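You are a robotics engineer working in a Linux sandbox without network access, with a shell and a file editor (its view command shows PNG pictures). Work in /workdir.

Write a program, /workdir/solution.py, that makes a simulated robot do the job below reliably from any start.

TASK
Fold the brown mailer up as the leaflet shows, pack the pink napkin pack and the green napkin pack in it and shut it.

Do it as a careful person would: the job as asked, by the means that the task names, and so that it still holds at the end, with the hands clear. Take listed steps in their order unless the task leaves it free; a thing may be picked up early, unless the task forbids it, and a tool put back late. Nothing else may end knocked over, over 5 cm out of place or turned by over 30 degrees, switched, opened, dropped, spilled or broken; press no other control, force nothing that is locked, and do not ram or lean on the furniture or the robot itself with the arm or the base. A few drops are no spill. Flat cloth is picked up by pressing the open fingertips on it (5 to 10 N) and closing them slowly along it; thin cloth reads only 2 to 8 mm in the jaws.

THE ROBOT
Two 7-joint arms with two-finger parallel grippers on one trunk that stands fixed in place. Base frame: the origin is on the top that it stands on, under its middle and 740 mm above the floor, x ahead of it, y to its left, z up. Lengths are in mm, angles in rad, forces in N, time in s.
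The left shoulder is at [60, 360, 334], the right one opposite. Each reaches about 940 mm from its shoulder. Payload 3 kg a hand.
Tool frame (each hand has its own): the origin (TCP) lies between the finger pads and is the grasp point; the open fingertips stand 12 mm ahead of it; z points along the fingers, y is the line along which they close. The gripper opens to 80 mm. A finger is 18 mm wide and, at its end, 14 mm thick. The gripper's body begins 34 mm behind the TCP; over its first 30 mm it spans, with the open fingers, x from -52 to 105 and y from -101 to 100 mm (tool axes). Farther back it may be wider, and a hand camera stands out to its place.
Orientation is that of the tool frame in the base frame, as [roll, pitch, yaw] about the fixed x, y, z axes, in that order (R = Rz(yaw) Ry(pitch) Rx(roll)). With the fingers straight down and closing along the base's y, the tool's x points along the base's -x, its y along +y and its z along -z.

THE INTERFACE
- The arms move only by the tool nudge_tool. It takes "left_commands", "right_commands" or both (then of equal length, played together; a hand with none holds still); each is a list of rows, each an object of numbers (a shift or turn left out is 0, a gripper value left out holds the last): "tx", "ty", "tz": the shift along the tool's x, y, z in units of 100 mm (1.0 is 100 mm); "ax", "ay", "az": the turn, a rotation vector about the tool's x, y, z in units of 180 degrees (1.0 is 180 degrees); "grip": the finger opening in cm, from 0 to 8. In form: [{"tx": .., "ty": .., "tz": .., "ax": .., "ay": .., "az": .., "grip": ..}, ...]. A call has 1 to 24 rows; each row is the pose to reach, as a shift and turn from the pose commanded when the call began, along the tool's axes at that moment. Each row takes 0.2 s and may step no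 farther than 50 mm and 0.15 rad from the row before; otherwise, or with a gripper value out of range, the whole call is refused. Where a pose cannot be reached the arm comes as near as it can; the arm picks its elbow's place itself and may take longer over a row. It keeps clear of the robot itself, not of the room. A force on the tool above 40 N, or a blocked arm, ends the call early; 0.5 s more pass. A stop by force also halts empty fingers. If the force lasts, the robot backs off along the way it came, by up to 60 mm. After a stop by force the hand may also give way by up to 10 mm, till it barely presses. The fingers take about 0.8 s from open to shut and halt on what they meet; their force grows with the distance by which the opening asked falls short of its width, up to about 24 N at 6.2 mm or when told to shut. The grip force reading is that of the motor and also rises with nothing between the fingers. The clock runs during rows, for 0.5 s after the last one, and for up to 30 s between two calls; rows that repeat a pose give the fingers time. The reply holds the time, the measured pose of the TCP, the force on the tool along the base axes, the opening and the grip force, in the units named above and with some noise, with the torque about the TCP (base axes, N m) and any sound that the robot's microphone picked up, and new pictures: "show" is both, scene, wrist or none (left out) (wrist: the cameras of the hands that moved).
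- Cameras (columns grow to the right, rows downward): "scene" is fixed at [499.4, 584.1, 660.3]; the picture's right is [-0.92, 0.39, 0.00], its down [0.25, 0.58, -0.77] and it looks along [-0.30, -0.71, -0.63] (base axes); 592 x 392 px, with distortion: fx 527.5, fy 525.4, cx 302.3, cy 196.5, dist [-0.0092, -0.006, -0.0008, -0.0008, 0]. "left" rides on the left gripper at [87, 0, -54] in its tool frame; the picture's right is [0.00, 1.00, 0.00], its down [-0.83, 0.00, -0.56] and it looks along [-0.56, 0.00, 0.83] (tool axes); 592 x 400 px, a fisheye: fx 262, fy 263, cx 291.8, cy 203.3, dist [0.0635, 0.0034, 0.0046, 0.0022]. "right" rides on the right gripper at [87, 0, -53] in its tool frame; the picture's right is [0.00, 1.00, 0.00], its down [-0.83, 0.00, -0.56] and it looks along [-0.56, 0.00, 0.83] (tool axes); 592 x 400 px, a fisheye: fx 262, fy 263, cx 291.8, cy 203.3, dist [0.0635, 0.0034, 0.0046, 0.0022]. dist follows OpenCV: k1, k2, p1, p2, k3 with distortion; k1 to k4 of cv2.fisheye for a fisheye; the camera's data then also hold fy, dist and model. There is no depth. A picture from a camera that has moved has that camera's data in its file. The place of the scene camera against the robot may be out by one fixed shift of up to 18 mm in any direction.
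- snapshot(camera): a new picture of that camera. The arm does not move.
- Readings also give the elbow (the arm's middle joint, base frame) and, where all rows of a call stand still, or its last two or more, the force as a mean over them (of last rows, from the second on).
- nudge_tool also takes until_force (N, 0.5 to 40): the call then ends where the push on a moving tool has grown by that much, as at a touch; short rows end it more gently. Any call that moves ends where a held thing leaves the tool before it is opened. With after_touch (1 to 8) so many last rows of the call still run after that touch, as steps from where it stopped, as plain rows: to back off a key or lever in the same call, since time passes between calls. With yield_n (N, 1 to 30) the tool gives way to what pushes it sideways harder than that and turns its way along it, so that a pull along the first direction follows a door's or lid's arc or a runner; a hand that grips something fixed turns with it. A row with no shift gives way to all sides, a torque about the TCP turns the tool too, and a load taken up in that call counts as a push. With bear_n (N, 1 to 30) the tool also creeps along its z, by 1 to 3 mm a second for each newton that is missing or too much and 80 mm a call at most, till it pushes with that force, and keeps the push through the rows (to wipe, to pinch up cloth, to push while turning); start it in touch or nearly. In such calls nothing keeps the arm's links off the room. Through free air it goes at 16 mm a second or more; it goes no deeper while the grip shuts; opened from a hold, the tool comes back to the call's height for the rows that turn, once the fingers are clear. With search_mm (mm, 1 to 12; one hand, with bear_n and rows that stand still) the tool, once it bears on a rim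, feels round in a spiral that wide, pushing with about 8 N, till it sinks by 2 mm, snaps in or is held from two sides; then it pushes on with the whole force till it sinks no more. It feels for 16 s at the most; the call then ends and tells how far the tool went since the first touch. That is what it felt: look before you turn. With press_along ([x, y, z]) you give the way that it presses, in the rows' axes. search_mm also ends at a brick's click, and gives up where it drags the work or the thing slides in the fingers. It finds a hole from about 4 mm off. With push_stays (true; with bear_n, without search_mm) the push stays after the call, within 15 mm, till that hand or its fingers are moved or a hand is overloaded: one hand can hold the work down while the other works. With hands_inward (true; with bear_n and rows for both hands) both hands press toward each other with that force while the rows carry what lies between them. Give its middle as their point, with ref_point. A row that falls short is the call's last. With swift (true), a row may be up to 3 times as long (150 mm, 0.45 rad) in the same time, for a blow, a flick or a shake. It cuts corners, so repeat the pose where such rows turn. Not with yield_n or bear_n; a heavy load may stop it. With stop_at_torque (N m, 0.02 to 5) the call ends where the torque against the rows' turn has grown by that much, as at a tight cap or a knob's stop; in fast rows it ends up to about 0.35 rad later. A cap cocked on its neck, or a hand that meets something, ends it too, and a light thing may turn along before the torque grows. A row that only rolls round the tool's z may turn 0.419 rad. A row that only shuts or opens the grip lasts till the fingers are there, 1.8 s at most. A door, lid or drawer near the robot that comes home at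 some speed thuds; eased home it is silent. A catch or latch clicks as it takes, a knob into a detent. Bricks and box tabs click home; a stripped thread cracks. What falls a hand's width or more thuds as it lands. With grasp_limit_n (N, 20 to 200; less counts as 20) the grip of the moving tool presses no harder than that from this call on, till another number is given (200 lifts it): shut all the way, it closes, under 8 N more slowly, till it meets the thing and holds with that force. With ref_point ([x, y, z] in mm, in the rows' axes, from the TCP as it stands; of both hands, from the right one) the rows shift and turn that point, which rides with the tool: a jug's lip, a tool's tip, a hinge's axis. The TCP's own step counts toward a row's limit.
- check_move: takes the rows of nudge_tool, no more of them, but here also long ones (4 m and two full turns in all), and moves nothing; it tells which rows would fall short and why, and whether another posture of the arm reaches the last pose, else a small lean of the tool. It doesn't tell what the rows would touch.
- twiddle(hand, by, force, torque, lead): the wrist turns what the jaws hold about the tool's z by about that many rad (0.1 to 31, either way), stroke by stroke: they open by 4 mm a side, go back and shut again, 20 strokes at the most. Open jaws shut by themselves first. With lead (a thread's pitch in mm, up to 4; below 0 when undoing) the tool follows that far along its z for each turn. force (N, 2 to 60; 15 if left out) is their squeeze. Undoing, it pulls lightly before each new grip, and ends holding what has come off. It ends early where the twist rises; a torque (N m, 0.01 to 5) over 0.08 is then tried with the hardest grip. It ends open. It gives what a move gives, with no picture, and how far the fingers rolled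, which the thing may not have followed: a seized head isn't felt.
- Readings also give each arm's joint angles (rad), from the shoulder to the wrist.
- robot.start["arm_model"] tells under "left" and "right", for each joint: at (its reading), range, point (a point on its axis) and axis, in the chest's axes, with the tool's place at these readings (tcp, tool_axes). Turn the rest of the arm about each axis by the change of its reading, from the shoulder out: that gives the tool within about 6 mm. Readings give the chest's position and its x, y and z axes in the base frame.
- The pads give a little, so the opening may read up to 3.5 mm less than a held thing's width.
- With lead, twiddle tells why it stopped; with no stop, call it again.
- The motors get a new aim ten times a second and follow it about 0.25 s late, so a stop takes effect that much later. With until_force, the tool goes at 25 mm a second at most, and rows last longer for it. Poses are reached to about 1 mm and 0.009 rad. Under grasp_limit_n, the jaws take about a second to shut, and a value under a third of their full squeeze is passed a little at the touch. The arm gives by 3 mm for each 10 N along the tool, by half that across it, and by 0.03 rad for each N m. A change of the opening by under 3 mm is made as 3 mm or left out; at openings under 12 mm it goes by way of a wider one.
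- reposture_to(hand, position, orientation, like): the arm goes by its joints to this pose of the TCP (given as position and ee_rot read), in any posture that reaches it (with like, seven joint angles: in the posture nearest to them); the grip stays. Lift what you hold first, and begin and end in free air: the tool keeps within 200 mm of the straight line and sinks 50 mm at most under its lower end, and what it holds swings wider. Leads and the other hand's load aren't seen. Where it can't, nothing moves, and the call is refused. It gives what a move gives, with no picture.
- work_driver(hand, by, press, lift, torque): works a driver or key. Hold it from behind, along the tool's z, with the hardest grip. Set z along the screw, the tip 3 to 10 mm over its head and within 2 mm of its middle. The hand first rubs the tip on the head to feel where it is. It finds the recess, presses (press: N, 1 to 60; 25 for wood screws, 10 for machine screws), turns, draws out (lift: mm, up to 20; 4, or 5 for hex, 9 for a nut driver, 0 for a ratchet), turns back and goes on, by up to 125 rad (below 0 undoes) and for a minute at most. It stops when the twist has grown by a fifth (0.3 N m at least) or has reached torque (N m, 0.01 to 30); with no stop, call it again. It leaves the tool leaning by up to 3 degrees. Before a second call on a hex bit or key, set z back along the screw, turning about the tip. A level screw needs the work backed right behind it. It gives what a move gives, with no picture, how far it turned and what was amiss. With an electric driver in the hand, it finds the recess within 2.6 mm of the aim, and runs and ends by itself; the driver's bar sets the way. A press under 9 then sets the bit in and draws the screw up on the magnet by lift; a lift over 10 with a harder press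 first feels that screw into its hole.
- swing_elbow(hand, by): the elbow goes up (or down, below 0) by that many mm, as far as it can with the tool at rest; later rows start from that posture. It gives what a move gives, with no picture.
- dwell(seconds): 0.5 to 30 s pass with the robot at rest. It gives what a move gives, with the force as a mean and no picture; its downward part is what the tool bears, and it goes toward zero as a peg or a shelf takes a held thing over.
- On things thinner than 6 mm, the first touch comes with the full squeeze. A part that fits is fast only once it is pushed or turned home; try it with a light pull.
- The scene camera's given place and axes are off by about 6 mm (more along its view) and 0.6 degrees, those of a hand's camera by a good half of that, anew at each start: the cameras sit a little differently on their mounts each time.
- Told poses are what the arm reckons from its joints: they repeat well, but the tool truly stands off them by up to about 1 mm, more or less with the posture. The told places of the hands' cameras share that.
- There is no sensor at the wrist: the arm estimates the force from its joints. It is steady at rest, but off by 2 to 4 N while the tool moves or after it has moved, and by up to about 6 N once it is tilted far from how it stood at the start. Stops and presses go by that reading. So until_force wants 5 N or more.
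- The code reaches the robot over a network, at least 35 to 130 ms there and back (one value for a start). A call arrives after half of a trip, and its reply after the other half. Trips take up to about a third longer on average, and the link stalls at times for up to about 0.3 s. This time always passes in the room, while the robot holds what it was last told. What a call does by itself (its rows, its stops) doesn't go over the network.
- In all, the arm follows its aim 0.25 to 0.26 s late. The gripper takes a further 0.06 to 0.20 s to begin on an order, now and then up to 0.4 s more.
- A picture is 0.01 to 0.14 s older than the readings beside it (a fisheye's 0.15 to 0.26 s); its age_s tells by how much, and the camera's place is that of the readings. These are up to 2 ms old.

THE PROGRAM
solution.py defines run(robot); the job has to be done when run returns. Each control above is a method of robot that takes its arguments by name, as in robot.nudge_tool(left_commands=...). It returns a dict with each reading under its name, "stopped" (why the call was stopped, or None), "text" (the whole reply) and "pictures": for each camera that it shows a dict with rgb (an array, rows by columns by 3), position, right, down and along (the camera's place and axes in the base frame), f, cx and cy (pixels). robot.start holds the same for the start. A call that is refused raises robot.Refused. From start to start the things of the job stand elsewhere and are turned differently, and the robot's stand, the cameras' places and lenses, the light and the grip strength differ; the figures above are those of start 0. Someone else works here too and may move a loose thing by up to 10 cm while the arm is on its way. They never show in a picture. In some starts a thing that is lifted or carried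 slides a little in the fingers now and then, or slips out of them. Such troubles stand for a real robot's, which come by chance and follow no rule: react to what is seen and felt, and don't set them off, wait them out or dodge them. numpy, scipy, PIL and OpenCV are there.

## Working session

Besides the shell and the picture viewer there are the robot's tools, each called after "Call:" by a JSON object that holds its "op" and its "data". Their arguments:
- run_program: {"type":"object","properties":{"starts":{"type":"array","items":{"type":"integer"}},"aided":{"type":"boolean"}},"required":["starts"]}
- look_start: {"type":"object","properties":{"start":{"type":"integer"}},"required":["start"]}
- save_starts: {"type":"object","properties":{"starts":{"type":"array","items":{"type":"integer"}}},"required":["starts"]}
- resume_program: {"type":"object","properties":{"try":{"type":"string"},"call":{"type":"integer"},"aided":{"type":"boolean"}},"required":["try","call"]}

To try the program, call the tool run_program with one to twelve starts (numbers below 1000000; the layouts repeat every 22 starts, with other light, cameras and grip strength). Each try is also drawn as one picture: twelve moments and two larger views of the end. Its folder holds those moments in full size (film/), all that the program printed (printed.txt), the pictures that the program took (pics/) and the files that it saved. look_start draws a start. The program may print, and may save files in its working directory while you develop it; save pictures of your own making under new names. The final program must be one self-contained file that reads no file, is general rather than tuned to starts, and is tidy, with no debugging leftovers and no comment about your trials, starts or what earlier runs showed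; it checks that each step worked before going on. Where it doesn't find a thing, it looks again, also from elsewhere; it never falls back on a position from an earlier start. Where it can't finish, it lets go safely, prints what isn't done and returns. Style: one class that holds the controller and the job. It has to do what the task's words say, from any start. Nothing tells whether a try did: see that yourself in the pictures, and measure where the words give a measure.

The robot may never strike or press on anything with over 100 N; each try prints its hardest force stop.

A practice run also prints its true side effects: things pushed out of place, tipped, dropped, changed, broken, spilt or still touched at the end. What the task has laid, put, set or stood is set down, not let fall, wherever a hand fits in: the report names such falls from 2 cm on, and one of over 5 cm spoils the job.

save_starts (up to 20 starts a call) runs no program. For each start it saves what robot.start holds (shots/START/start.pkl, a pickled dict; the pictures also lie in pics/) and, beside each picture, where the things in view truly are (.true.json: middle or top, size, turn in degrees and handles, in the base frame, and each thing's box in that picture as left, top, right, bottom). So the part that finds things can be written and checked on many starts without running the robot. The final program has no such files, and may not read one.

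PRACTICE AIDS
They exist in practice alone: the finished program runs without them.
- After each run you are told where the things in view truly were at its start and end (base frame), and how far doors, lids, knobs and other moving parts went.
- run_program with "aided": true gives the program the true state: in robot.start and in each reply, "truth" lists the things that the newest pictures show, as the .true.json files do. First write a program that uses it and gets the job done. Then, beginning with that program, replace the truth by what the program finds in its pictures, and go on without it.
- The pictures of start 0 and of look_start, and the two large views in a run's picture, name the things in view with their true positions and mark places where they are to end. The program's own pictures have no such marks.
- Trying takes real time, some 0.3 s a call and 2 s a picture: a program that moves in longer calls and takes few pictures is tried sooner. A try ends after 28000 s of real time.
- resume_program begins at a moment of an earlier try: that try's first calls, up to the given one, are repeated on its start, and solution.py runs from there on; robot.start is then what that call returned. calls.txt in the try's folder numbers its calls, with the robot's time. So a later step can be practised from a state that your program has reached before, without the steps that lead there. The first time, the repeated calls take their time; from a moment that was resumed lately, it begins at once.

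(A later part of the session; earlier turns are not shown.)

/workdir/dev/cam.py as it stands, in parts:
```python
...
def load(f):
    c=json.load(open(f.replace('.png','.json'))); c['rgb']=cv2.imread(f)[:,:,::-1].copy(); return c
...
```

Call:
{"op": "run_program", "data": {"starts": [18], "aided": true}}

```text
start 18: the program ran to its end; ended at 112 s after 56 calls; force stops 14, the hardest at 62 N; side effects: mailer front is still touched; mailer right side is still touched; picture: runs/012_start18/film.png
truly, at the start (base frame, mm): brown mailer middle [273.0, -32.0, 2.0], turned 86.0 degrees; pink napkin pack middle [264.0, -484.0, 8.0], turned -18.0 degrees; brown mailer inside top [269.0, -32.0, 3.0], turned 86.0 degrees; green napkin pack middle [283.0, 312.0, 8.0], turned -13.0 degrees; brown mailer right front ear middle [369.0, 82.0, 2.0], turned to -0.0 degrees (shut 90.0, open 0.0); brown mailer front wall middle [361.0, -38.0, 2.0], turned to 0.0 degrees (shut 90.0, open 0.0); brown mailer left front ear middle [352.0, -159.0, 2.0], turned to -0.0 degrees (shut 90.0, open 0.0); brown mailer right wall top middle [285.0, 128.0, 2.0], turned to 0.0 degrees (shut 90.0, open 0.0); brown mailer right inner wall middle [287.0, 161.0, 2.0], turned to 0.0 degrees (shut 90.0, open 0.0); brown mailer right outer wall middle [282.0, 96.0, 2.0], turned to -0.0 degrees (shut 90.0, open 0.0); brown mailer left inner wall middle [260.0, -225.0, 2.0], turned to 0.0 degrees (shut 90.0, open 0.0); brown mailer left wall top middle [262.0, -193.0, 2.0], turned to 0.0 degrees (shut 90.0, open 0.0); brown mailer left outer wall middle [264.0, -160.0, 2.0], turned to -0.0 degrees (shut 90.0, open 0.0)
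truly, at the end (base frame, mm): brown mailer middle [310.0, -38.0, 2.0], turned 87.0 degrees; pink napkin pack middle [264.0, -484.0, 8.0], turned -18.0 degrees; brown mailer inside top [306.0, -38.0, 3.0], turned 87.0 degrees; green napkin pack middle [283.0, 312.0, 8.0], turned -13.0 degrees; brown mailer left front ear middle [390.0, -164.0, 2.0], turned to 0.4 degrees (shut 90.0, open 0.0); brown mailer right back ear middle [229.0, 88.0, 2.0], turned to 0.0 degrees (shut 90.0, open 0.0); brown mailer right outer wall middle [317.0, 90.0, 2.0], turned to -0.0 degrees (shut 90.0, open 0.0); brown mailer back wall middle [221.0, -33.0, 2.0], turned to -0.0 degrees (shut 90.0, open 0.0); brown mailer front wall middle [398.0, -43.0, 2.0], turned to -0.0 degrees (shut 90.0, open 0.0); brown mailer right wall top middle [319.0, 123.0, 2.0], turned to 0.0 degrees (shut 90.0, open 0.0); brown mailer left outer wall middle [302.0, -166.0, 2.0], turned to 0.1 degrees (shut 90.0, open 0.0); brown mailer right inner wall middle [321.0, 155.0, 2.0], turned to -0.0 degrees (shut 90.0, open 0.0); brown mailer left wall top middle [301.0, -199.0, 2.0], turned to 0.0 degrees (shut 90.0, open 0.0); brown mailer right lid wing middle [140.0, 81.0, 2.0], turned to 0.0 degrees (shut 90.0, open 0.0); brown mailer right front ear middle [404.0, 78.0, 2.0], turned to 0.2 degrees (shut 90.0, open 0.0); brown mailer lid middle [134.0, -28.0, 2.0], turned to 0.0 degrees (shut 90.0, open 0.0)
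truly, parts that move: brown mailer right front ear turns from 90 (shut) to 0 (open) degrees: -0 at the start, -0 to 0.2 on the way, 0.2 at the end; brown mailer front wall turns from 90 (shut) to 0 (open) degrees: 0 at the start, -0.1 to 0.1 on the way, -0 at the end; brown mailer left front ear turns from 90 (shut) to 0 (open) degrees: -0 at the start, -0 to 0.4 on the way, 0.4 at the end; brown mailer right wall top turns from 90 (shut) to 0 (open) degrees: 0 at the start, 0 to 0.1 on the way, 0 at the end; brown mailer right inner wall turns from 90 (shut) to 0 (open) degrees: 0 at the start, 0 to 0 on the way, -0 at the end; brown mailer right outer wall turns from 90 (shut) to 0 (open) degrees: -0 at the start, -0.1 to 0.1 on the way, -0 at the end; brown mailer left inner wall turns from 90 (shut) to 0 (open) degrees: 0 at the start, 0 to 0 on the way, -0 at the end; brown mailer left wall top turns from 90 (shut) to 0 (open) degrees: 0 at the start, 0 to 0 on the way, 0 at the end
  | r [ -82.2 -167.3    3.7] F [ 0.8 -1.4  0.3]
STOP stopped in row 4 (right hand): the force on the tool passed its limit at 55 N (the readings are from after the stop); the commanded pose is now the measured one
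arc 20 t41 M [0. 0. 2.] 85.0 0  | r [ -82.2 -167.1    3.9] F [ 2.4 -2.4  2.6]
STOP stopped in row 4 (right hand): the force on the tool passed its limit at 40 N (the readings are from after the stop); the commanded pose is now the measured one
rel t44 M [0. 0. 2.] 85.0 0  | r [ -81.3 -146.3    7.4] F [-0.7  1.9  3.9]
STOP stopped in row 4 (right hand): the force on the tool passed its limit at 40 N (the readings are from after the stop); the commanded pose is now the measured one
arc 30 t46 M [0. 0. 2.] 85.0 0  | r [ -81.5 -146.1    7.4] F [ 0.   1.1 -0.5]
STOP stopped in row 9 (right hand): the force on the tool passed its limit at 43 N (the readings are from after the stop); the commanded pose is now the measured one
rel t49 M [ 0.1 -1.   2. ] 85.0 0  | r [ -78.9 -109.    10.8] F [-1.1  0.1  5.2]
STOP stopped in row 3 (right hand): the force on the tool passed its limit at 48 N (the readings are from after the stop); the commanded pose is now the measured one
arc 45 t52 M [ 0.1 -1.   2. ] 85.0 0  | r [ -78.8 -109.2   10.8] F [-2.9  1.   2.2]
STOP stopped in row 8 (right hand): the force on the tool passed its limit at 62 N (the readings are from after the stop); the commanded pose is now the measured one
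rel t55 M [ 0.1 -1.   2. ] 85.0 0  | r [ -79.3 -108.3   10.8] F [0.  1.9 5.7]
arc 60 t59 M [ 0.1 -1.   2. ] 86.0 0  | r [-79.6 -86.   31.8] F [-0.6 -0.6 -0.7]
rel t62 M [ 0.3 -3.   2. ] 86.0 0  | r [ -79.3 -110.4    8.2] F [-0.6  9.  21.9]
arc 75 t65 M [ 0.3 -3.   2. ] 86.0 0  | r [-80.4 -72.1  37. ] F [-0.7 -0.5 -2.1]
rel t68 M [ 0.3 -4.   2. ] 86.0 0  | r [ -79.1 -110.5    8.3] F [-1.3  9.5 22.9]
arc 90 t72 M [ 0.3 -4.   2. ] 86.0 0  | r [-79.8 -57.3  39.6] F [ 0.9 -1.2  0.3]
rel t75 M [ 0.5 -6.   2. ] 86.0 0  | r [ -79.  -110.8    8.4] F [-2.1 10.5 24. ]
arc 100 t79 M [ 0.5 -6.   2. ] 86.0 0  | r [-79.9 -47.5  38.2] F [-1.   1.1  0.5]
rel t82 M [-0.2 -9.1  2. ] 86.0 0  | r [ -79.2 -111.2    8.4] F [-1.   9.3 22.9]
arc 110 t86 M [-0.2 -9.1  2. ] 86.0 0  | r [-79.6 -37.7  35.7] F [ 0.5  0.1 -0.5]
rel t90 M [ -0. -11.   2.] 86.0 0  | r [ -79.3 -110.3    8.2] F [ 0.5  9.6 23.8]
rel t101 M [ -1.2 -20.2   2. ] 87.0 0  | r [ -79.3 -124.6    8.1] F [-0.4  3.4  7.4]
rel t112 M [ -1.2 -20.2   2. ] 87.0 0  | r [ -79.3 -124.6    8.1] F [-0.4  3.4  7.4]
```

```bash
cd /workdir; ls; ls runs dev; head -c 5000 runs/012_start18/printed.txt; echo; cat dev/lib0.py
```

```text
dev
pics
runs
shots
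solution.py
start0
v
dev:
cam.py
e1.py
e2.py
e3.py
e4.py
e5.py
e6.py
kin.py
lib0.py
log.pkl
mock.py
mont.py

runs:
003_start19
004_start20
005_start18
006_start18
007_start18
009_start18
010_start18
011_start18
012_start18
hold t13 M [0. 0. 2.] 86.0 0  | l [39.4 24.1  3.6] F [ 0.5 -1.7 11.4]
STOP stopped in row 2 (left hand): the force on the tool passed its limit at 40 N (the readings are from after the stop); the commanded pose is now the measured one
drag t14 M [ 0.1 -2.   2. ] 86.0 0  | l [39.3 22.1  3.8] F [ 0.2 -0.5  0.1]
STOP stopped in row 4 (left hand): the force on the tool passed its limit at 40 N (the readings are from after the stop); the commanded pose is now the measured one
drag t15 M [ -1.8 -17.2   2. ] 85.0 0  | l [ 39.3 -10.1   3.8] F [ 0.4 -1.4 -0.7]
hold t23 M [0. 0. 2.] 85.0 0  | l [65.1 25.7  3.4] F [ 5.2  2.9 16.5]
STOP stopped in row 8 (right hand): the force on the tool passed its limit at 40 N (the readings are from after the stop); the commanded pose is now the measured one
STOP stopped in row 4 (right hand): the force on the tool passed its limit at 50 N (the readings are from after the stop); the commanded pose is now the measured one
under t28 M [0. 0. 2.] 85.0 0  | r [ -80.5 -169.6    0.6] F [ 2.1 -2.4  1.7]
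STOP stopped in row 4 (right hand): the force on the tool passed its limit at 54 N (the readings are from after the stop); the commanded pose is now the measured one
arc 5 t31 M [0. 0. 2.] 85.0 0  | r [ -80.8 -169.5    0.9] F [ 2.4 -1.5  1.6]
STOP stopped in row 4 (right hand): the force on the tool passed its limit at 58 N (the readings are from after the stop); the commanded pose is now the measured one
rel t33 M [0. 0. 2.] 85.0 0  | r [ -81.2 -168.7    1.6] F [ 2.2 -3.1  0.4]
STOP stopped in row 5 (right hand): the force on the tool passed its limit at 54 N (the readings are from after the stop); the commanded pose is now the measured one
arc 10 t36 M [0. 0. 2.] 85.0 0  | r [ -81.6 -168.8    1.7] F [ 3.2 -4.7  1.2]
STOP stopped in row 4 (right hand): the force on the tool passed its limit at 52 N (the readings are from after the stop); the commanded pose is now the measured one
rel t38 M [0. 0. 2.] 85.0 0  | r [ -82.2 -167.3    3.7] F [ 0.8 -1.4  0.3]
STOP stopped in row 4 (right hand): the force on the tool passed its limit at 55 N (the readings are from after the stop); the commanded pose is now the measured one
arc 20 t41 M [0. 0. 2.] 85.0 0  | r [ -82.2 -167.1    3.9] F [ 2.4 -2.4  2.6]
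STOP stopped in row 4 (right hand): the force on the tool passed its limit at 40 N (the readings are from after the stop); the commanded pose is now the measured one
rel t44 M [0. 0. 2.] 85.0 0  | r [ -81.3 -146.3    7.4] F [-0.7  1.9  3.9]
STOP stopped in row 4 (right hand): the force on the tool passed its limit at 40 N (the readings are from after the stop); the commanded pose is now the measured one
arc 30 t46 M [0. 0. 2.] 85.0 0  | r [ -81.5 -146.1    7.4] F [ 0.   1.1 -0.5]
STOP stopped in row 9 (right hand): the force on the tool passed its limit at 43 N (the readings are from after the stop); the commanded pose is now the measured one
rel t49 M [ 0.1 -1.   2. ] 85.0 0  | r [ -78.9 -109.    10.8] F [-1.1  0.1  5.2]
STOP stopped in row 3 (right hand): the force on the tool passed its limit at 48 N (the readings are from after the stop); the commanded pose is now the measured one
arc 45 t52 M [ 0.1 -1.   2. ] 85.0 0  | r [ -78.8 -109.2   10.8] F [-2.9  1.   2.2]
STOP stopped in row 8 (right hand): the force on the tool passed its limit at 62 N (the readings are from after the stop); the commanded pose is now the measured one
rel t55 M [ 0.1 -1.   2. ] 85.0 0  | r [ -79.3 -108.3   10.8] F [0.  1.9 5.7]
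arc 60 t59 M [ 0.1 -1.   2. ] 86.0 0  | r [-79.6 -86.   31.8] F [-0.6 -0.6 -0.7]
rel t62 M [ 0.3 -3.   2. ] 86.0 0  | r [ -79.3 -110.4    8.2] F [-0.6  9.  21.9]
arc 75 t65 M [ 0.3 -3.   2. ] 86.0 0  | r [-80.4 -72.1  37. ] F [-0.7 -0.5 -2.1]
rel t68 M [ 0.3 -4.   2. ] 86.0 0  | r [ -79.1 -110.5    8.3] F [-1.3  9.5 22.9]
arc 90 t72 M [ 0.3 -4.   2. ] 86.0 0  | r [-79.8 -57.3  39.6] F [ 0.9 -1.2  0.3]
rel t75 M [ 0.5 -6.   2. ] 86.0 0  | r [ -79.  -110.8    8.4] F [-2.1 10.5 24. ]
arc 100 t79 M [ 0.5 -6.   2. ] 86.0 0  | r [-79.9 -47.5  38.2] F [-1.   1.1  0.5]
rel t82 M [-0.2 -9.1  2. ] 86.0 0  | r [ -79.2 -111.2    8.4] F [-1.   9.3 22.9]
arc 110 t86 M [-0.2 -9.1  2. ] 86.0 0  | r [-79.6 -37.7  35.7] F [ 0.5  0.1 -0.5]
rel t90 M [ -0. -11.   2.] 86.0 0  | r [ -79.3 -110.3    8.2] F [ 0.5  9.6 23.8]
rel t101 M [ -1.2 -20.2   2. ] 87.0 0  | r [ -79.3 -124.6    8.1] F [-0.4  3.4  7.4]
rel t112 M [ -1.2 -20.2   2. ] 87.0 0  | r [ -79.3 -124.6    8.1] F [-0.4  3.4  7.4]

import numpy as np, cv2, pickle, time
from scipy.spatial.transform import Rotation as Rot
np.set_printoptions(precision=1, suppress=True, linewidth=200)
def unit(v):
    v=np.asarray(v,float); return v/np.linalg.norm(v)
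def frame(z,x):
    z=unit(z); x=np.asarray(x,float); x=unit(x-z*(x@z)); return np.column_stack([x,np.cross(z,x),z])
def rotv(v): return Rot.from_rotvec(v).as_matrix()
def Rz(d): return rotv([0,0,np.radians(d)])
LOG=[]
class Bot:
    def __init__(s,robot):
        s.r=robot; s.last=robot.start; s.cmd={}
        for h in ('left','right'): s.cmd[h]=s.meas(h)
        s.truth={}; s.note(robot.start)
    def note(s,rep):
        for t in rep.get('truth',[]) or []: s.truth[t['name']]=t
    def meas(s,h):
        return np.array(s.last[h+'_position'],float),Rot.from_euler('xyz',s.last[h+'_ee_rot']).as_matrix()
    def take(s,rep):
        s.last={**s.last,**rep}; s.note(rep); LOG.append({k:v for k,v in rep.items() if k!='pictures'}); pickle.dump(LOG,open('log.pkl','wb')); return rep
    def rows(s,h,poses):
        p0,R0=s.cmd[h]; out=[]
        for q in poses:
            t=R0.T@(q[0]-p0)/100; a=Rot.from_matrix(R0.T@q[1]).as_rotvec()/np.pi
            row=dict(tx=t[0],ty=t[1],tz=t[2],ax=a[0],ay=a[1],az=a[2])
            if len(q)>2 and q[2] is not None: row['grip']=q[2]/10
            out.append({k:float(v) for k,v in row.items()})
        return out
    def play(s,paths,**kw):
        n=max(len(p) for p in paths.values())
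        paths={h:list(p)+[p[-1]]*(n-len(p)) for h,p in paths.items()}
        show=kw.pop('show',None)
        for i in range(0,n,24):
            a={h+'_commands':s.rows(h,p[i:i+24]) for h,p in paths.items()}
            if show and i+24>=n: a['show']=show
            rep=s.take(s.r.nudge_tool(**a,**kw))
            if rep['stopped']:
                print('STOP',rep['stopped'])
                for h in paths: s.cmd[h]=s.meas(h)
                return rep
            for h,p in paths.items(): s.cmd[h]=p[i:i+24][-1][:2]
        return rep
    def line(s,a,b,step=40,turn=.13,grip=None):
        w=Rot.from_matrix(a[1].T@b[1]).as_rotvec()
        n=int(max(1,np.ceil(np.linalg.norm(b[0]-a[0])/step),np.ceil(np.linalg.norm(w)/turn)))
        return [(a[0]+(b[0]-a[0])*k/n,a[1]@rotv(w*k/n),grip) for k in range(1,n+1)]
    def go(s,h,p,R=None,step=40,grip=None,**kw):
        R=s.cmd[h][1] if R is None else R
        return s.play({h:s.line(s.cmd[h],(np.array(p,float),R),step,grip=grip)},**kw)
    def state(s,h,tag=''):
        L=s.last; p,R=s.meas(h)
        print(tag,h,'t',L['time_s'],'p',p,'err',p-s.cmd[h][0],'rerr %.1f'%np.degrees(np.linalg.norm(Rot.from_matrix(R.T@s.cmd[h][1]).as_rotvec())),'F',np.array(L[h+'_contact_force']),'w',L[h+'_gripper_width'],'q',L[h+'_joint angles'])
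    def setM(s):
        m=s.truth['brown mailer']; s.Mo=np.array([m['centre'][0],m['centre'][1],0.]); s.MR=Rz(m['yaw'])
    def P(s,tip,z=(0,0,-1),x=(0,1,0),g=None):
        R=s.MR@frame(z,x); return (s.Mo+s.MR@np.array(tip,float)-12*R[:,2],R,g)
    def to(s,h,pose,step=40,turn=.13,**kw):
        return s.play({h:s.line(s.cmd[h],pose,step,turn,grip=pose[2] if len(pose)>2 else None)},**kw)
    def path(s,h,poses,step=10,turn=.1,**kw):
        out=[];a=s.cmd[h]
        for q in poses: out+=s.line(a,q,step,turn,grip=q[2]); a=q
        return s.play({h:out},**kw)
    def tip(s,h):
        p,R=s.meas(h); return s.MR.T@(p+12*R[:,2]-s.Mo)
    def rep(s,tag,h=None):
        m=s.truth['brown mailer']; T=[t for t in s.last.get('truth',[]) if 'now' in t]
        ab=lambda n:''.join(w[0] for w in n.split()[2:])+('d' if n.endswith(' lid') else '')
        print(tag,'t%.0f'%s.last['time_s'],'M',s.MR.T@(np.array(m['centre'])-s.Mo),m['yaw'],m['tilt'],' '.join('%s=%.0f'%(ab(t['name']),t['now']) for t in sorted(T,key=lambda t:t['name']) if abs(t['now'])>.4),
              *([ '|',h[0],s.tip(h),'F',s.MR.T@s.last[h+'_contact_force']] if h else []))
        for l in s.last['text'].split('\n'):
            if 'sound' in l or 'heard' in l: print('   ',l)
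```

```bash
cd /workdir; cat dev/e6.py; cat runs/012_start18/calls.txt | head -60; ls runs/012_start18 runs/012_start18/film
```

```text
def run(robot):
    b=Bot(robot); b.setM(); P=b.P
    L,R='left','right'
    RX=(0,-1,0); X=-80
    b.to(R,P([X,-330,150],x=RX,g=0))
    b.to(L,P([40,25,150])); b.to(L,P([40,25,9]),step=20); b.to(L,P([40,25,0]),step=1,show='both'); b.rep('hold',L)
    b.to(L,P([40,-30,0]),step=8); b.rep('drag',L)
    b.to(L,P([40,-90,0]),step=15); b.rep('drag',L)
    b.to(L,P([40,-90,12]),step=5); b.setM(); b.to(L,P([65,25,9])); b.to(L,P([65,25,-1]),step=1); b.rep('hold',L)
    def arc(t,r=57,under=0,lean=0):
        t=np.radians(t); l=np.radians(lean)
        z=np.array([0,np.sin(l),-np.cos(l)]); n=np.array([0,np.cos(l),np.sin(l)])
        return P(np.array([X,-59-r*np.cos(t),1.7+r*np.sin(t)])-8.8*n+z*under,z,RX)
    def F(tag):
        b.take(robot.dwell(seconds=.5)); b.rep(tag,R)
    b.to(R,arc(-10,r=90,lean=55,under=12));b.to(R,arc(-10,r=59,lean=55,under=12),step=10,show='both'); F('under')
    for top in (5,10,20,30,45):
        b.path(R,[arc(t,r=59,under=12,lean=55) for t in np.linspace(0,top,3)],step=8); F('arc %d'%top)
        b.path(R,[arc(t,r=59,under=12,lean=55) for t in np.linspace(top,-5,3)],step=10); F('rel')
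    b.to(R,arc(20,r=70,under=10,lean=45),step=10)
    for top in (60,75,90,100,110):
        b.path(R,[arc(t,r=57,under=15,lean=35) for t in np.linspace(30,top,5)],step=12,show='scene' if top==110 else None); F('arc %d'%top)
        b.path(R,[arc(t,r=58,under=15,lean=35) for t in np.linspace(top,20,5)],step=12); F('rel')
    b.to(R,arc(20,r=70,under=15,lean=30),show='both')
    b.take(robot.dwell(seconds=10)); b.rep('rel',R)
    b.take(robot.dwell(seconds=10)); b.rep('rel',R)
1 5.4 s nudge_tool
2 8.1 s nudge_tool
3 10.3 s nudge_tool
4 13.0 s nudge_tool
5 14.0 s nudge_tool
6 15.4 s nudge_tool
7 19.4 s nudge_tool
8 20.7 s nudge_tool
9 23.3 s nudge_tool
10 25.6 s nudge_tool
11 27.0 s nudge_tool
12 28.1 s dwell
13 29.6 s nudge_tool
14 30.7 s dwell
15 32.0 s nudge_tool
16 33.2 s dwell
17 34.7 s nudge_tool
18 35.8 s dwell
19 37.1 s nudge_tool
20 38.2 s dwell
21 39.6 s nudge_tool
22 41.0 s dwell
23 42.4 s nudge_tool
24 43.5 s dwell
25 44.8 s nudge_tool
26 45.9 s dwell
27 48.2 s nudge_tool
28 49.4 s dwell
29 50.5 s nudge_tool
30 51.7 s dwell
31 53.9 s nudge_tool
32 55.0 s dwell
33 56.1 s nudge_tool
34 57.9 s nudge_tool
35 59.0 s dwell
36 60.7 s nudge_tool
37 61.9 s dwell
38 63.5 s nudge_tool
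39 64.6 s dwell
40 67.1 s nudge_tool
41 68.2 s dwell
42 70.7 s nudge_tool
43 71.8 s dwell
44 74.2 s nudge_tool
45 75.3 s dwell
46 77.8 s nudge_tool
47 79.0 s dwell
48 81.4 s nudge_tool
49 82.5 s dwell
50 85.0 s nudge_tool
51 86.2 s dwell
52 88.6 s nudge_tool
53 89.8 s dwell
54 90.6 s nudge_tool
55 101.3 s dwell
56 111.9 s dwell
runs/012_start18:
calls.txt
film
film.png
log.pkl
pics
printed.txt
solution.py

runs/012_start18/film:
00_0s.png
01_13s.png
02_19s.png
03_27s.png
04_37s.png
05_48s.png
06_54s.png
07_65s.png
08_78s.png
09_91s.png
10_101s.png
11_112s.png
```

```bash
cd /workdir; python3 -c "
import pickle
for s in (18,40):
    d=pickle.load(open(f'shots/{s}/start.pkl','rb')); print(s,d['pictures']['scene']['position'],d['left_position'],d['right_position'],d['left_ee_rot'],d['right_ee_rot'])
import json
for s in (18,40):
    T=json.load(open(f'shots/{s}/pics/000_scene.true.json'))
    T=T if isinstance(T,list) else T.get('things',T)
    for t in T:
        if 'mailer ' not in t['name']: print(s,t)
"; cat dev/e5.py; sed -n 1,200p dev/mock.py
```

```text
18 [ 405.7 -162.4 1092.4] [582.6, 118.9, 281.0] [536.1, -320.7, 315.3] [3.142, 0.0, -3.141] [-3.141, 0.002, -3.14]
40 [705.7 597.2 617.3] [583.1, 137.4, 328.1] [453.4, -365.0, 309.5] [-3.141, 0.0, -3.142] [-3.14, 0.0, -3.14]
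18 {'name': 'brown mailer', 'centre': [273.0, -32.0, 2.0], 'size': [196.0, 118.0, 3.0], 'yaw': 86.0, 'tilt': 0, 'foot_top_z': [0.0, 3.0], 'box': [303, 206, 392, 263]}
18 {'name': 'pink napkin pack', 'centre': [264.0, -484.0, 8.0], 'size': [105.0, 52.0, 16.0], 'yaw': -18.0, 'tilt': 0, 'foot_top_z': [0.0, 16.0], 'box': [137, 243, 169, 284]}
18 {'name': 'green napkin pack', 'centre': [283.0, 312.0, 8.0], 'size': [105.0, 52.0, 16.0], 'yaw': -13.0, 'tilt': 0, 'foot_top_z': [0.0, 16.0], 'box': [479, 194, 503, 239]}
40 {'name': 'brown mailer', 'centre': [273.0, -32.0, 2.0], 'size': [196.0, 118.0, 3.0], 'yaw': 86.0, 'tilt': 0, 'foot_top_z': [0.0, 3.0], 'box': [264, 180, 365, 254]}
40 {'name': 'pink napkin pack', 'centre': [264.0, -484.0, 8.0], 'size': [105.0, 52.0, 16.0], 'yaw': -18.0, 'tilt': 0, 'foot_top_z': [0.0, 16.0], 'box': [218, 109, 239, 125]}
40 {'name': 'green napkin pack', 'centre': [284.0, 312.0, 8.0], 'size': [105.0, 52.0, 16.0], 'yaw': -13.0, 'tilt': 0, 'foot_top_z': [0.0, 16.0], 'box': [396, 309, 474, 359]}
def run(robot):
    b=Bot(robot); b.setM(); P=b.P
    L,R='left','right'
    RX=(0,-1,0); X=-40
    def pinch(phi,w,press=4.,g=None,yc=-39.5):
        f=np.radians(phi); z=np.array([0,-np.sin(f),-np.cos(f)]); out=np.array([0,-np.cos(f),np.sin(f)])
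        return P(np.array([X,yc,3-press])+out*(14+w/2),z,(-1,0,0),w if g is None else g)
    b.to(L,P([220,-200,220]))
    b.to(R,pinch(0,76,-100)); b.to(R,pinch(0,76,-8),step=20); b.state(R)
    b.to(R,pinch(-2,76,-2),step=2); b.to(R,pinch(-2,76,4),step=.7); b.rep('down',R)
    b.to(R,pinch(-1.5,70,4)); b.to(R,pinch(-1.5,64,4,g=58),step=1,show='both'); b.rep('squeeze',R); print(b.last['right_gripper_width'],b.last['right_grip_force'])
    for t in (5,10,20,30,45):
        a=np.radians(t); u,v=19.5+58.5*np.cos(a),58.5*np.sin(a)
        w=np.hypot(u,v)-14
        b.to(R,pinch(np.degrees(np.arctan2(v,u))-2,w,6,g=58 if t<15 else 54 if t<25 else 50),turn=.05); b.rep('arc %d'%t,R); print(b.last['right_gripper_width'],b.last['right_grip_force'])
    b.to(R,pinch(32,76,4),step=3,show='both'); b.rep('rel',R)
    b.take(robot.dwell(seconds=3)); b.rep('rel',R)
    b.to(R,pinch(0,76,-60),step=10); b.rep('rel',R)
    X=-80
    b.to(R,P([X,-200,150],x=(-1,0,0),g=0)); b.to(R,P([X,-200,150],x=RX,g=0))
    b.to(L,P([65,25,150])); b.to(L,P([65,25,10]),step=20); b.to(L,P([65,25,-2]),step=1); b.rep('hold',L)
    def arc(t,r=57,under=0,lean=0):
        t=np.radians(t); l=np.radians(lean)
        z=np.array([0,np.sin(l),-np.cos(l)]); n=np.array([0,np.cos(l),np.sin(l)])
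        return P(np.array([X,-59-r*np.cos(t),1.7+r*np.sin(t)])-8.8*n+z*under,z,RX)
    b.to(R,P([X,-135,12],x=RX),step=20); b.to(R,P([X,-135,3],x=RX),step=2)
    if b.truth['brown mailer front wall']['now']<5: return
    for t in (10,20,30,40,50,60):
        b.to(R,arc(t,under=t/4+2,lean=t/3),step=4); b.rep('arc %d'%t,R)
    b.to(R,arc(20,r=70,under=5,lean=20),step=10); b.rep('rel',R)
    for top in (70,80,90,100,110):
        b.path(R,[arc(t,r=57,under=15,lean=30) for t in range(40,top+1,10)],step=12,show='scene' if top==110 else None); b.rep('arc %d'%top,R)
        b.path(R,[arc(t,r=58,under=15,lean=30) for t in range(top-10,35,-10)],step=12); b.rep('rel',R)
    b.to(R,arc(40,r=58,under=15,lean=30),show='both')
    b.take(robot.dwell(seconds=10)); b.rep('rel',R)
"""Own stand-in for the robot: floating compliant hands + card physics, kinematic arms for clearances."""
import numpy as np, mujoco, pickle, json, cv2, copy
from scipy.spatial.transform import Rotation as Rot
from scipy.spatial import ConvexHull
import kin
from kin import fk, ik, logR, box, cyl
def mir(P): return [(-x,y) for x,y in P]
def sym(P): return P+mir(P)[::-1]
def rect(x0,x1,y0,y1): return [(x0,y0),(x1,y0),(x1,y1),(x0,y1)]
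EAR=[(94.8,61.5),(145,61.5),(148,64.5),(148,98),(124,112),(94.8,114)]
WING=[(86,121),(98,125),(113,136),(126,152),(134.5,168),(134.5,206),(86,224)]
def panels():
    P={'base':(None,None,None,rect(-98.2,98.2,-59,59)),
     'front wall':('base',(0,-59),(-1,0),rect(-94.8,94.8,-117.5,-59)),
     'back wall':('base',(0,59),(1,0),rect(-94.8,94.8,59,117.7)),
     'lid':('back wall',(0,117.7),(1,0),rect(-86,86,117.7,232.3)),
     'tuck flap':('lid',(0,232.3),(1,0),sym([(80.5,232.3),(80.5,264),(75,278),(61,284)]))}
    for s,n in ((1,'right'),(-1,'left')):
        f=lambda Q:[(s*x,y) for x,y in Q]
        P[n+' front ear']=('front wall',(s*94.8,-88),(0,-s),f([(x,-y) for x,y in EAR]))
        P[n+' back ear']=('back wall',(s*94.8,88),(0,-s),f(EAR))
        P[n+' outer wall']=('base',(s*98.2,0),(0,-s),f(rect(98.2,157.3,-59.3,59.3)))
        P[n+' wall top']=(n+' outer wall',(s*157.3,0),(0,-s),f(rect(157.3,164.2,-55,55)))
        P[n+' inner wall']=(n+' wall top',(s*164.2,0),(0,-s),f([(164.2,-55),(219.5,-52.5),(219.5,52.5),(164.2,55)]))
        P[n+' lid wing']=('lid',(s*86,175),(0,-s),f(WING))
    return P
PAN=panels()
PAR=dict(k=0.0004,yld=25.,fr=0.0,dens=0.5,mu_t=.5,mu_c=.4,mu_f=1.0)   # k: Nm/rad per mm of crease
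def fm(a): return ' '.join('%.6g'%x for x in np.ravel(a))
def build(par):
    meshes=[]
    def mesh(P):
        meshes.append('<mesh name="m%d" vertex="%s"/>'%(len(meshes),fm(np.array(P)/1000))); return 'm%d'%(len(meshes)-1)
    def body(n,org):
        pa,pv,ax,poly=PAN[n]; o=np.array([*(pv or (0,0)),1.5]); poly=np.array(poly,float)
        s='<body name="%s" pos="%s">'%(n,fm((o-org)/1000))
        if pa:
            L=np.ptp(poly@np.array(ax,float))
            s+='<joint name="%s" axis="%g %g 0" stiffness="%g" damping="%g" armature="2e-6" frictionloss="%g" solimpfriction="0.99 0.999 0.001" solreffriction="0.004 1"/>'%(n,*ax,par['k']*L,par['k']*L*.03,par['fr']*L)
        else: s+='<freejoint name="base"/>'
        V=np.array([[x,y,z] for x,y in poly for z in (0,3)])-o
        if len(poly)==4 and len(set(poly[:,0]))==2 and len(set(poly[:,1]))==2:
            g='type="box" pos="%s" size="%s"'%(fm(V.mean(0)/1000),fm(np.ptp(V,axis=0)/2000))
        else: g='type="mesh" mesh="%s"'%mesh(V)
        s+='<geom name="%s" %s density="%g" friction="%g" contype="1" conaffinity="7"/>'%(n,g,par['dens']/.003,par['mu_c'])
        return s+''.join(body(c,o) for c in PAN if PAN[c][0]==n)+'</body>'
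    W=body('base',np.zeros(3)); A='';E=''
    for n in ('pink','green'):
        W+='<body name="%s"><freejoint name="%s"/><geom name="%s" type="box" size=".0525 .026 .008" mass=".03" friction=".5" contype="1" conaffinity="7"/></body>'%(n,n,n)
    for h in ('left','right'):
        W+='<body name="%s_aim" mocap="true"><site name="%s_aim"/></body>'%(h,h)
        W+='<body name="%s_hand" gravcomp="1"><freejoint name="%s"/><inertial pos="0 0 0" mass="3" diaginertia=".03 .03 .03"/><site name="%s"/>'%(h,h,h)
        for i,P in enumerate(kin.HAND): W+='<geom name="%s_%s" type="mesh" mesh="%s" contype="2" conaffinity="4" friction=".5"/>'%(h,['palm','block','cam','stalk'][i],mesh(P))
        for k in (1,-1):
            W+='<body name="%s_f%d" gravcomp="1"><inertial pos="0 0 0" mass=".1" diaginertia="1e-5 1e-5 1e-5"/><joint name="%s_f%d" type="slide" axis="0 %d 0" range="0 .04" damping="150"/>'%(h,k,h,k,k)
            W+='<geom name="%s_f%d" type="mesh" mesh="%s" contype="2" conaffinity="4" friction="%g" priority="1"/></body>'%(h,k,mesh(kin.FINGER*[1,k,1]),par['mu_f'])
            A+='<position name="%s_f%d" joint="%s_f%d" kp="7800" forcerange="-24 24"/>'%(h,k,h,k)
        W+='</body>'; E+='<joint joint1="%s_f1" joint2="%s_f-1" solref=".004 1" solimp=".99 .999 .001"/>'%(h,h)
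        for i,(k,b) in enumerate([(6700,280),(6700,280),(3300,200),(33,2),(33,2),(33,2)]):
            A+='<position site="%s" refsite="%s_aim" gear="%s" kp="%g" kv="%g"/>'%(h,h,fm(np.eye(6)[i]),k,b)
        for i in kin.LINK:
            W+='<body name="%s_l%d" mocap="true">'%(h,i)+''.join('<geom name="%s_l%d_%d" type="mesh" mesh="%s" contype="0" conaffinity="0"/>'%(h,i,j,mesh(P*([1,-1,1] if h=='left' else 1))) for j,P in enumerate(kin.LINK[i]))+'</body>'
    for i,P in enumerate([cyl([0,0,0],[0,0,1],46,3,75),box((-100,55),(-30,30),(80,105)),cyl([0,0,0],[0,0,1],20,75,900)]):
        W+='<geom name="post%d" type="mesh" mesh="%s" contype="0" conaffinity="0"/>'%(i,mesh(P))
    W+='<body name="table" mocap="true"><geom name="table" type="box" size=".38 .7 .015" friction="%g" contype="4" conaffinity="3"/></body>'%par['mu_t']
    return '''<mujoco><compiler angle="radian"/><option timestep=".002" integrator="implicitfast" cone="elliptic" impratio="10"><flag multiccd="enable"/></option>
    <default><geom solref=".004 1" solimp=".98 .999 .0005"/></default><asset>%s</asset><worldbody>%s</worldbody><equality>%s</equality><actuator>%s</actuator></mujoco>'''%(''.join(meshes),W,E,A)
def quat(R): return Rot.from_matrix(R).as_quat(scalar_first=True)
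EDGE=dict(zip(range(22),[415,392,405,298,448,390,392,408,298,335,340,398,298,392,350,402,298,438,455,650,650,358]))
class Refused(Exception): pass
class Mock:
    Refused=Refused
    def __init__(s,start,par=None,pose=None,edge=None,warn=12):
        s.par={**PAR,**(par or {})}; s.m=m=mujoco.MjModel.from_xml_string(build(s.par)); s.d=d=mujoco.MjData(m); s.warn=warn
        st=pickle.load(open(f'/workdir/shots/{start}/start.pkl','rb'))
        T={t['name']:t for k in (start%22,start%22+22) for t in json.load(open(f'/workdir/shots/{k}/pics/000_scene.true.json'))['things']}
        for n,k in (('base','brown mailer'),('pink','pink napkin pack'),('green','green napkin pack')):
            c,y=list(T[k]['centre']),T[k]['yaw']
            if n=='base':
                c[2]=1.5
                if pose is not None: c[:2],y=pose[:2],pose[2]
            d.joint(n).qpos=[*np.array(c)/1000,*quat(Rot.from_euler('z',y,degrees=True).as_matrix())]
        d.mocap_pos[m.body('table').mocapid[0]]=[((edge or EDGE[start%22])-380)/1000,0,-.015]
        s.q={};s.cmd={};s.grip={}
        for h in ('left','right'):
            s.q[h]=np.array(st[h+'_joint angles']); F=fk(h,s.q[h])[8]; s.cmd[h]=(F[:3,3],F[:3,:3]); s.grip[h]=80
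            d.joint(h).qpos=[*F[:3,3]/1000,*quat(F[:3,:3])]; s.aim(h,*s.cmd[h])
            for k in (1,-1): d.joint(f'{h}_f{k}').qpos=.04; d.actuator(f'{h}_f{k}').ctrl=.04
            s.links(h)
        s.names=[n for n in PAN if n!='base']; s.adr=np.array([m.joint(n).qposadr[0] for n in s.names]); s.vadr=np.array([m.joint(n).dofadr[0] for n in s.names])
        gid=lambda p:[i for i in range(m.ngeom) if m.geom(i).name.startswith(p)]
        arm={h:[i for i in gid(h+'_') ] for h in ('left','right')}; nm=lambda i:m.geom(i).name
        s.pairs=[(a,b) for a in arm['left'] for b in arm['right'] if not('_l0' in nm(a) and '_l0' in nm(b))]
        card=[m.geom(n).id for n in PAN]
        for h in arm:
            for a in arm[h]:
                n=nm(a)[len(h):]
                if n[:3] in('_l0','_l1','_l2'): continue
                s.pairs+=[(a,b) for b in gid('post')]
                if n[:2]!='_f': s.pairs.append((a,m.geom('table').id))
                if n[:3] not in ('_l3','_l4'): s.pairs+=[(a,b) for b in gid(h+'_l0')+gid(h+'_l1')+gid(h+'_l2')]
                if n[:2]=='_l': s.pairs+=[(a,b) for b in card]
        s.pairs=np.array(s.pairs)
        s.locked=set(); s.frames=[]; s.log={}; s.touch={}; s.low={}; s.ncall=0; s.faces={}
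        mujoco.mj_forward(m,d); s.start={**s.reply(None),'pictures':st['pictures'],'arm_model':st['arm_model']}
    def aim(s,h,p,R):
        i=s.m.body(h+'_aim').mocapid[0]; s.d.mocap_pos[i]=p/1000; mujoco.mju_mat2Quat(s.d.mocap_quat[i],np.ascontiguousarray(R).ravel())
    def links(s,h):
        for i,F in enumerate(fk(h,s.q[h])[:8]):
            k=s.m.body(f'{h}_l{i}').mocapid[0]; s.d.mocap_pos[k]=F[:3,3]/1000; mujoco.mju_mat2Quat(s.d.mocap_quat[k],np.ascontiguousarray(F[:3,:3]).ravel())
    def force(s,h):
        b=s.d.body(h+'_hand'); i=s.m.body(h+'_aim').mocapid[0]; R=b.xmat.reshape(3,3); v=s.d.joint(h).qvel[:3]
        return R@(np.array([6700,6700,3300])*(R.T@(b.xpos-s.d.mocap_pos[i]))+np.array([280,280,200])*(R.T@v))
    def plastic(s):
        q=s.d.qpos[s.adr]; y=np.radians(s.par['yld'])
        s.m.qpos_spring[s.adr]=np.clip(s.m.qpos_spring[s.adr],q-y,q+y)
    def clear(s):
        m,d=s.m,s.d; a,b=s.pairs.T
        near=np.linalg.norm(d.geom_xpos[a]-d.geom_xpos[b],axis=1)-m.geom_rbound[a]-m.geom_rbound[b]<s.warn/1000
        for i,j in s.pairs[near]:
            x=mujoco.mj_geomDistance(m,d,i,j,s.warn/1000+.001,None)*1000
            if x<s.warn and x!=0:
                k=m.geom(i).name+'|'+m.geom(j).name
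                if k.endswith('table') and x>s.warn/3: continue
                s.log[k]=min(s.log.get(k,99),round(x))
        f=np.zeros(6)
        for i,c in enumerate(d.contact[:d.ncon]):
            n=[m.geom(c.geom1).name,m.geom(c.geom2).name]
            if any('_' in x for x in n):
                mujoco.mj_contactForce(m,d,i,f); k='|'.join(sorted(x.replace('_f-1','_f').replace('_f1','_f') for x in n)); s.touch[k]=max(s.touch.get(k,0),round(f[0],1))
    def advance(s,A,B,T=.2,until=None,f0=None):
        n=max(1,int(round(T/.01))); W={h:logR(A[h][1].T@B[h][1]) for h in B}
        for k in range(1,n+1):
            for h in B: s.aim(h,A[h][0]+(B[h][0]-A[h][0])*k/n,A[h][1]@cv2.Rodrigues(W[h]*k/n)[0])
            mujoco.mj_step(s.m,s.d,5); s.plastic()
            for h in B:
                F=s.force(h)
                if np.linalg.norm(F)>40 or (until and np.linalg.norm(F-f0[h])>until): return 'stopped (%s hand): force %.0f N'%(h,np.linalg.norm(F))
    def solve(s,h,p,R):
        s.q[h],e,r=ik(h,s.q[h],p,R); s.links(h)
        if e>1 or r>.01: s.log[h+' short']=max(s.log.get(h+' short',0),round(e+r*200))
        mg=np.minimum(s.q[h]-kin.LO,kin.HI-s.q[h]); j=mg.argmin()
        if mg[j]<.02: s.log[f'{h} q{j+1}']=round(s.q[h][j],2)
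    def nudge_tool(s,left_commands=None,right_commands=None,show=None,until_force=None,**kw):
        C={h:c for h,c in (('left',left_commands),('right',right_commands)) if c}; base=dict(s.cmd); stop=None; f0={h:s.force(h) for h in C}
        n=len(next(iter(C.values()))); assert n<=24
        for i in range(n):
            B={};T=.2
            for h,c in C.items():
                r=c[i]; p,R=base[h]; B[h]=(p+R@np.array([r.get(k,0) for k in ('tx','ty','tz')])*100,R@cv2.Rodrigues(np.array([r.get(k,0) for k in ('ax','ay','az')],float)*np.pi)[0])
                dd=np.linalg.norm(B[h][0]-s.cmd[h][0]); w=logR(s.cmd[h][1].T@B[h][1])
                if dd>50.01 or (np.linalg.norm(w)>.1501 and (np.linalg.norm(w[:2])>1e-3 or abs(w[2])>.419)): raise Refused('row too long')
                if until_force: T=max(T,dd/25)
                if 'grip' in r:
                    if abs(r['grip']*10-s.grip[h])>1 and dd<.01 and np.linalg.norm(w)<1e-4: T=.9
                    s.grip[h]=r['grip']*10
                    for k in (1,-1): s.d.actuator(f'{h}_f{k}').ctrl=s.grip[h]/2000-(.003 if s.grip[h]==0 else 0)
                s.solve(h,*B[h])
            stop=s.advance(s.cmd,B,T,until_force,f0); s.clear()
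            if stop:
                for h in C: b=s.d.body(h+'_hand'); s.cmd[h]=(b.xpos*1000,b.xmat.reshape(3,3).copy()); s.aim(h,*s.cmd[h])
                break
            s.cmd.update(B)
        s.idle(.5); return s.reply(stop,show)
    def idle(s,T):
        for k in range(int(T/.01)): mujoco.mj_step(s.m,s.d,5); s.plastic()
    def dwell(s,seconds): s.idle(min(seconds,2)); return s.reply(None)
    def snapshot(s,camera): return s.reply(None)
    def reposture_to(s,hand,position,orientation,like=None):
        h=hand; p=np.array(position,float); R=Rot.from_euler('xyz',orientation).as_matrix(); q0=s.q[h]; q1,e,r=ik(h,q0 if like is None else like,p,R,200)
        if e>1: raise Refused('no posture')
        n=int(np.abs(q1-q0).max()/.12)+1
        for k in range(1,n+1):
            s.q[h]=q0+(q1-q0)*k/n; F=fk(h,s.q[h])[8]; B={h:(F[:3,3],F[:3,:3])}; s.links(h); s.advance(s.cmd,B); s.clear(); s.cmd.update(B)
        s.idle(.5); return s.reply(None)
    def reply(s,stop,show=None):
        d=s.d; r=dict(stopped=stop,text='',time_s=round(d.time,1),pictures={}); s.ncall+=1
        for h in s.q:
            b=d.body(h+'_hand'); r[h+'_position']=list(b.xpos*1000); r[h+'_ee_rot']=list(Rot.from_matrix(b.xmat.reshape(3,3)).as_euler('xyz'))
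            r[h+'_contact_force']=list(np.round(s.force(h),1)); r[h+'_gripper_width']=round(d.joint(h+'_f1').qpos[0]*2000,1); r[h+'_joint angles']=[round(float(x),3) for x in s.q[h]]
            r[h+'_grip_force']=round(-d.actuator(h+'_f1').force[0],1); r[h+'_elbow']=list(fk(h,s.q[h])[4][:3,3])
        T=[]
        for n,k in (('base','brown mailer'),('pink','pink napkin pack'),('green','green napkin pack')):
            R=d.body(n).xmat.reshape(3,3); T.append(dict(name=k,centre=list(np.round(d.body(n).xpos*1000,1)),yaw=round(np.degrees(np.arctan2(R[1,0],R[0,0])),1),tilt=round(np.degrees(np.arccos(min(1,R[2,2]))))))
        r['truth']=T+[dict(name='brown mailer '+n,now=round(np.degrees(d.qpos[a]),1)) for n,a in zip(s.names,s.adr)]
        if s.log: print('      !!',{k:float(v) for k,v in s.log.items()}); s.log={}
        if show: s.frames.append(s.render())
        return r
    def touched(s):
        t={k:float(v) for k,v in s.touch.items() if v>0}; s.touch={}; return t
    def render(s,views=((200,35),(-90,89.9)),size=440,span=620,arms=True):
        m,d=s.m,s.d; c=d.body('base').xpos*1000+[0,0,60]; R=d.body('base').xmat.reshape(3,3); yaw=np.arctan2(R[1,0],R[0,0]); out=[]
        for az,el in views:
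            a,e=np.radians(az)+yaw,np.radians(el); w=np.array([np.cos(a)*np.cos(e),np.sin(a)*np.cos(e),np.sin(e)]); u=np.array([-np.sin(a),np.cos(a),0]); v=np.cross(u,w); B=np.array([u,v,w])
            im=np.full((size,size,3),235,np.uint8); zb=np.full((size,size),-1e9); wire=[]; Y,X=np.mgrid[:size,:size]
                n=m.geom(g).name
                if g not in s.faces:
                    V=box(*[(-x,x) for x in m.geom_size[g]]) if m.geom_type[g]==6 else m.mesh_vert[m.mesh_vertadr[m.geom_dataid[g]]:][:m.mesh_vertnum[m.geom_dataid[g]]].astype(float)
                    H=ConvexHull(V); s.faces[g]=(V*1000,H.simplices,H.equations[:,:3])
```

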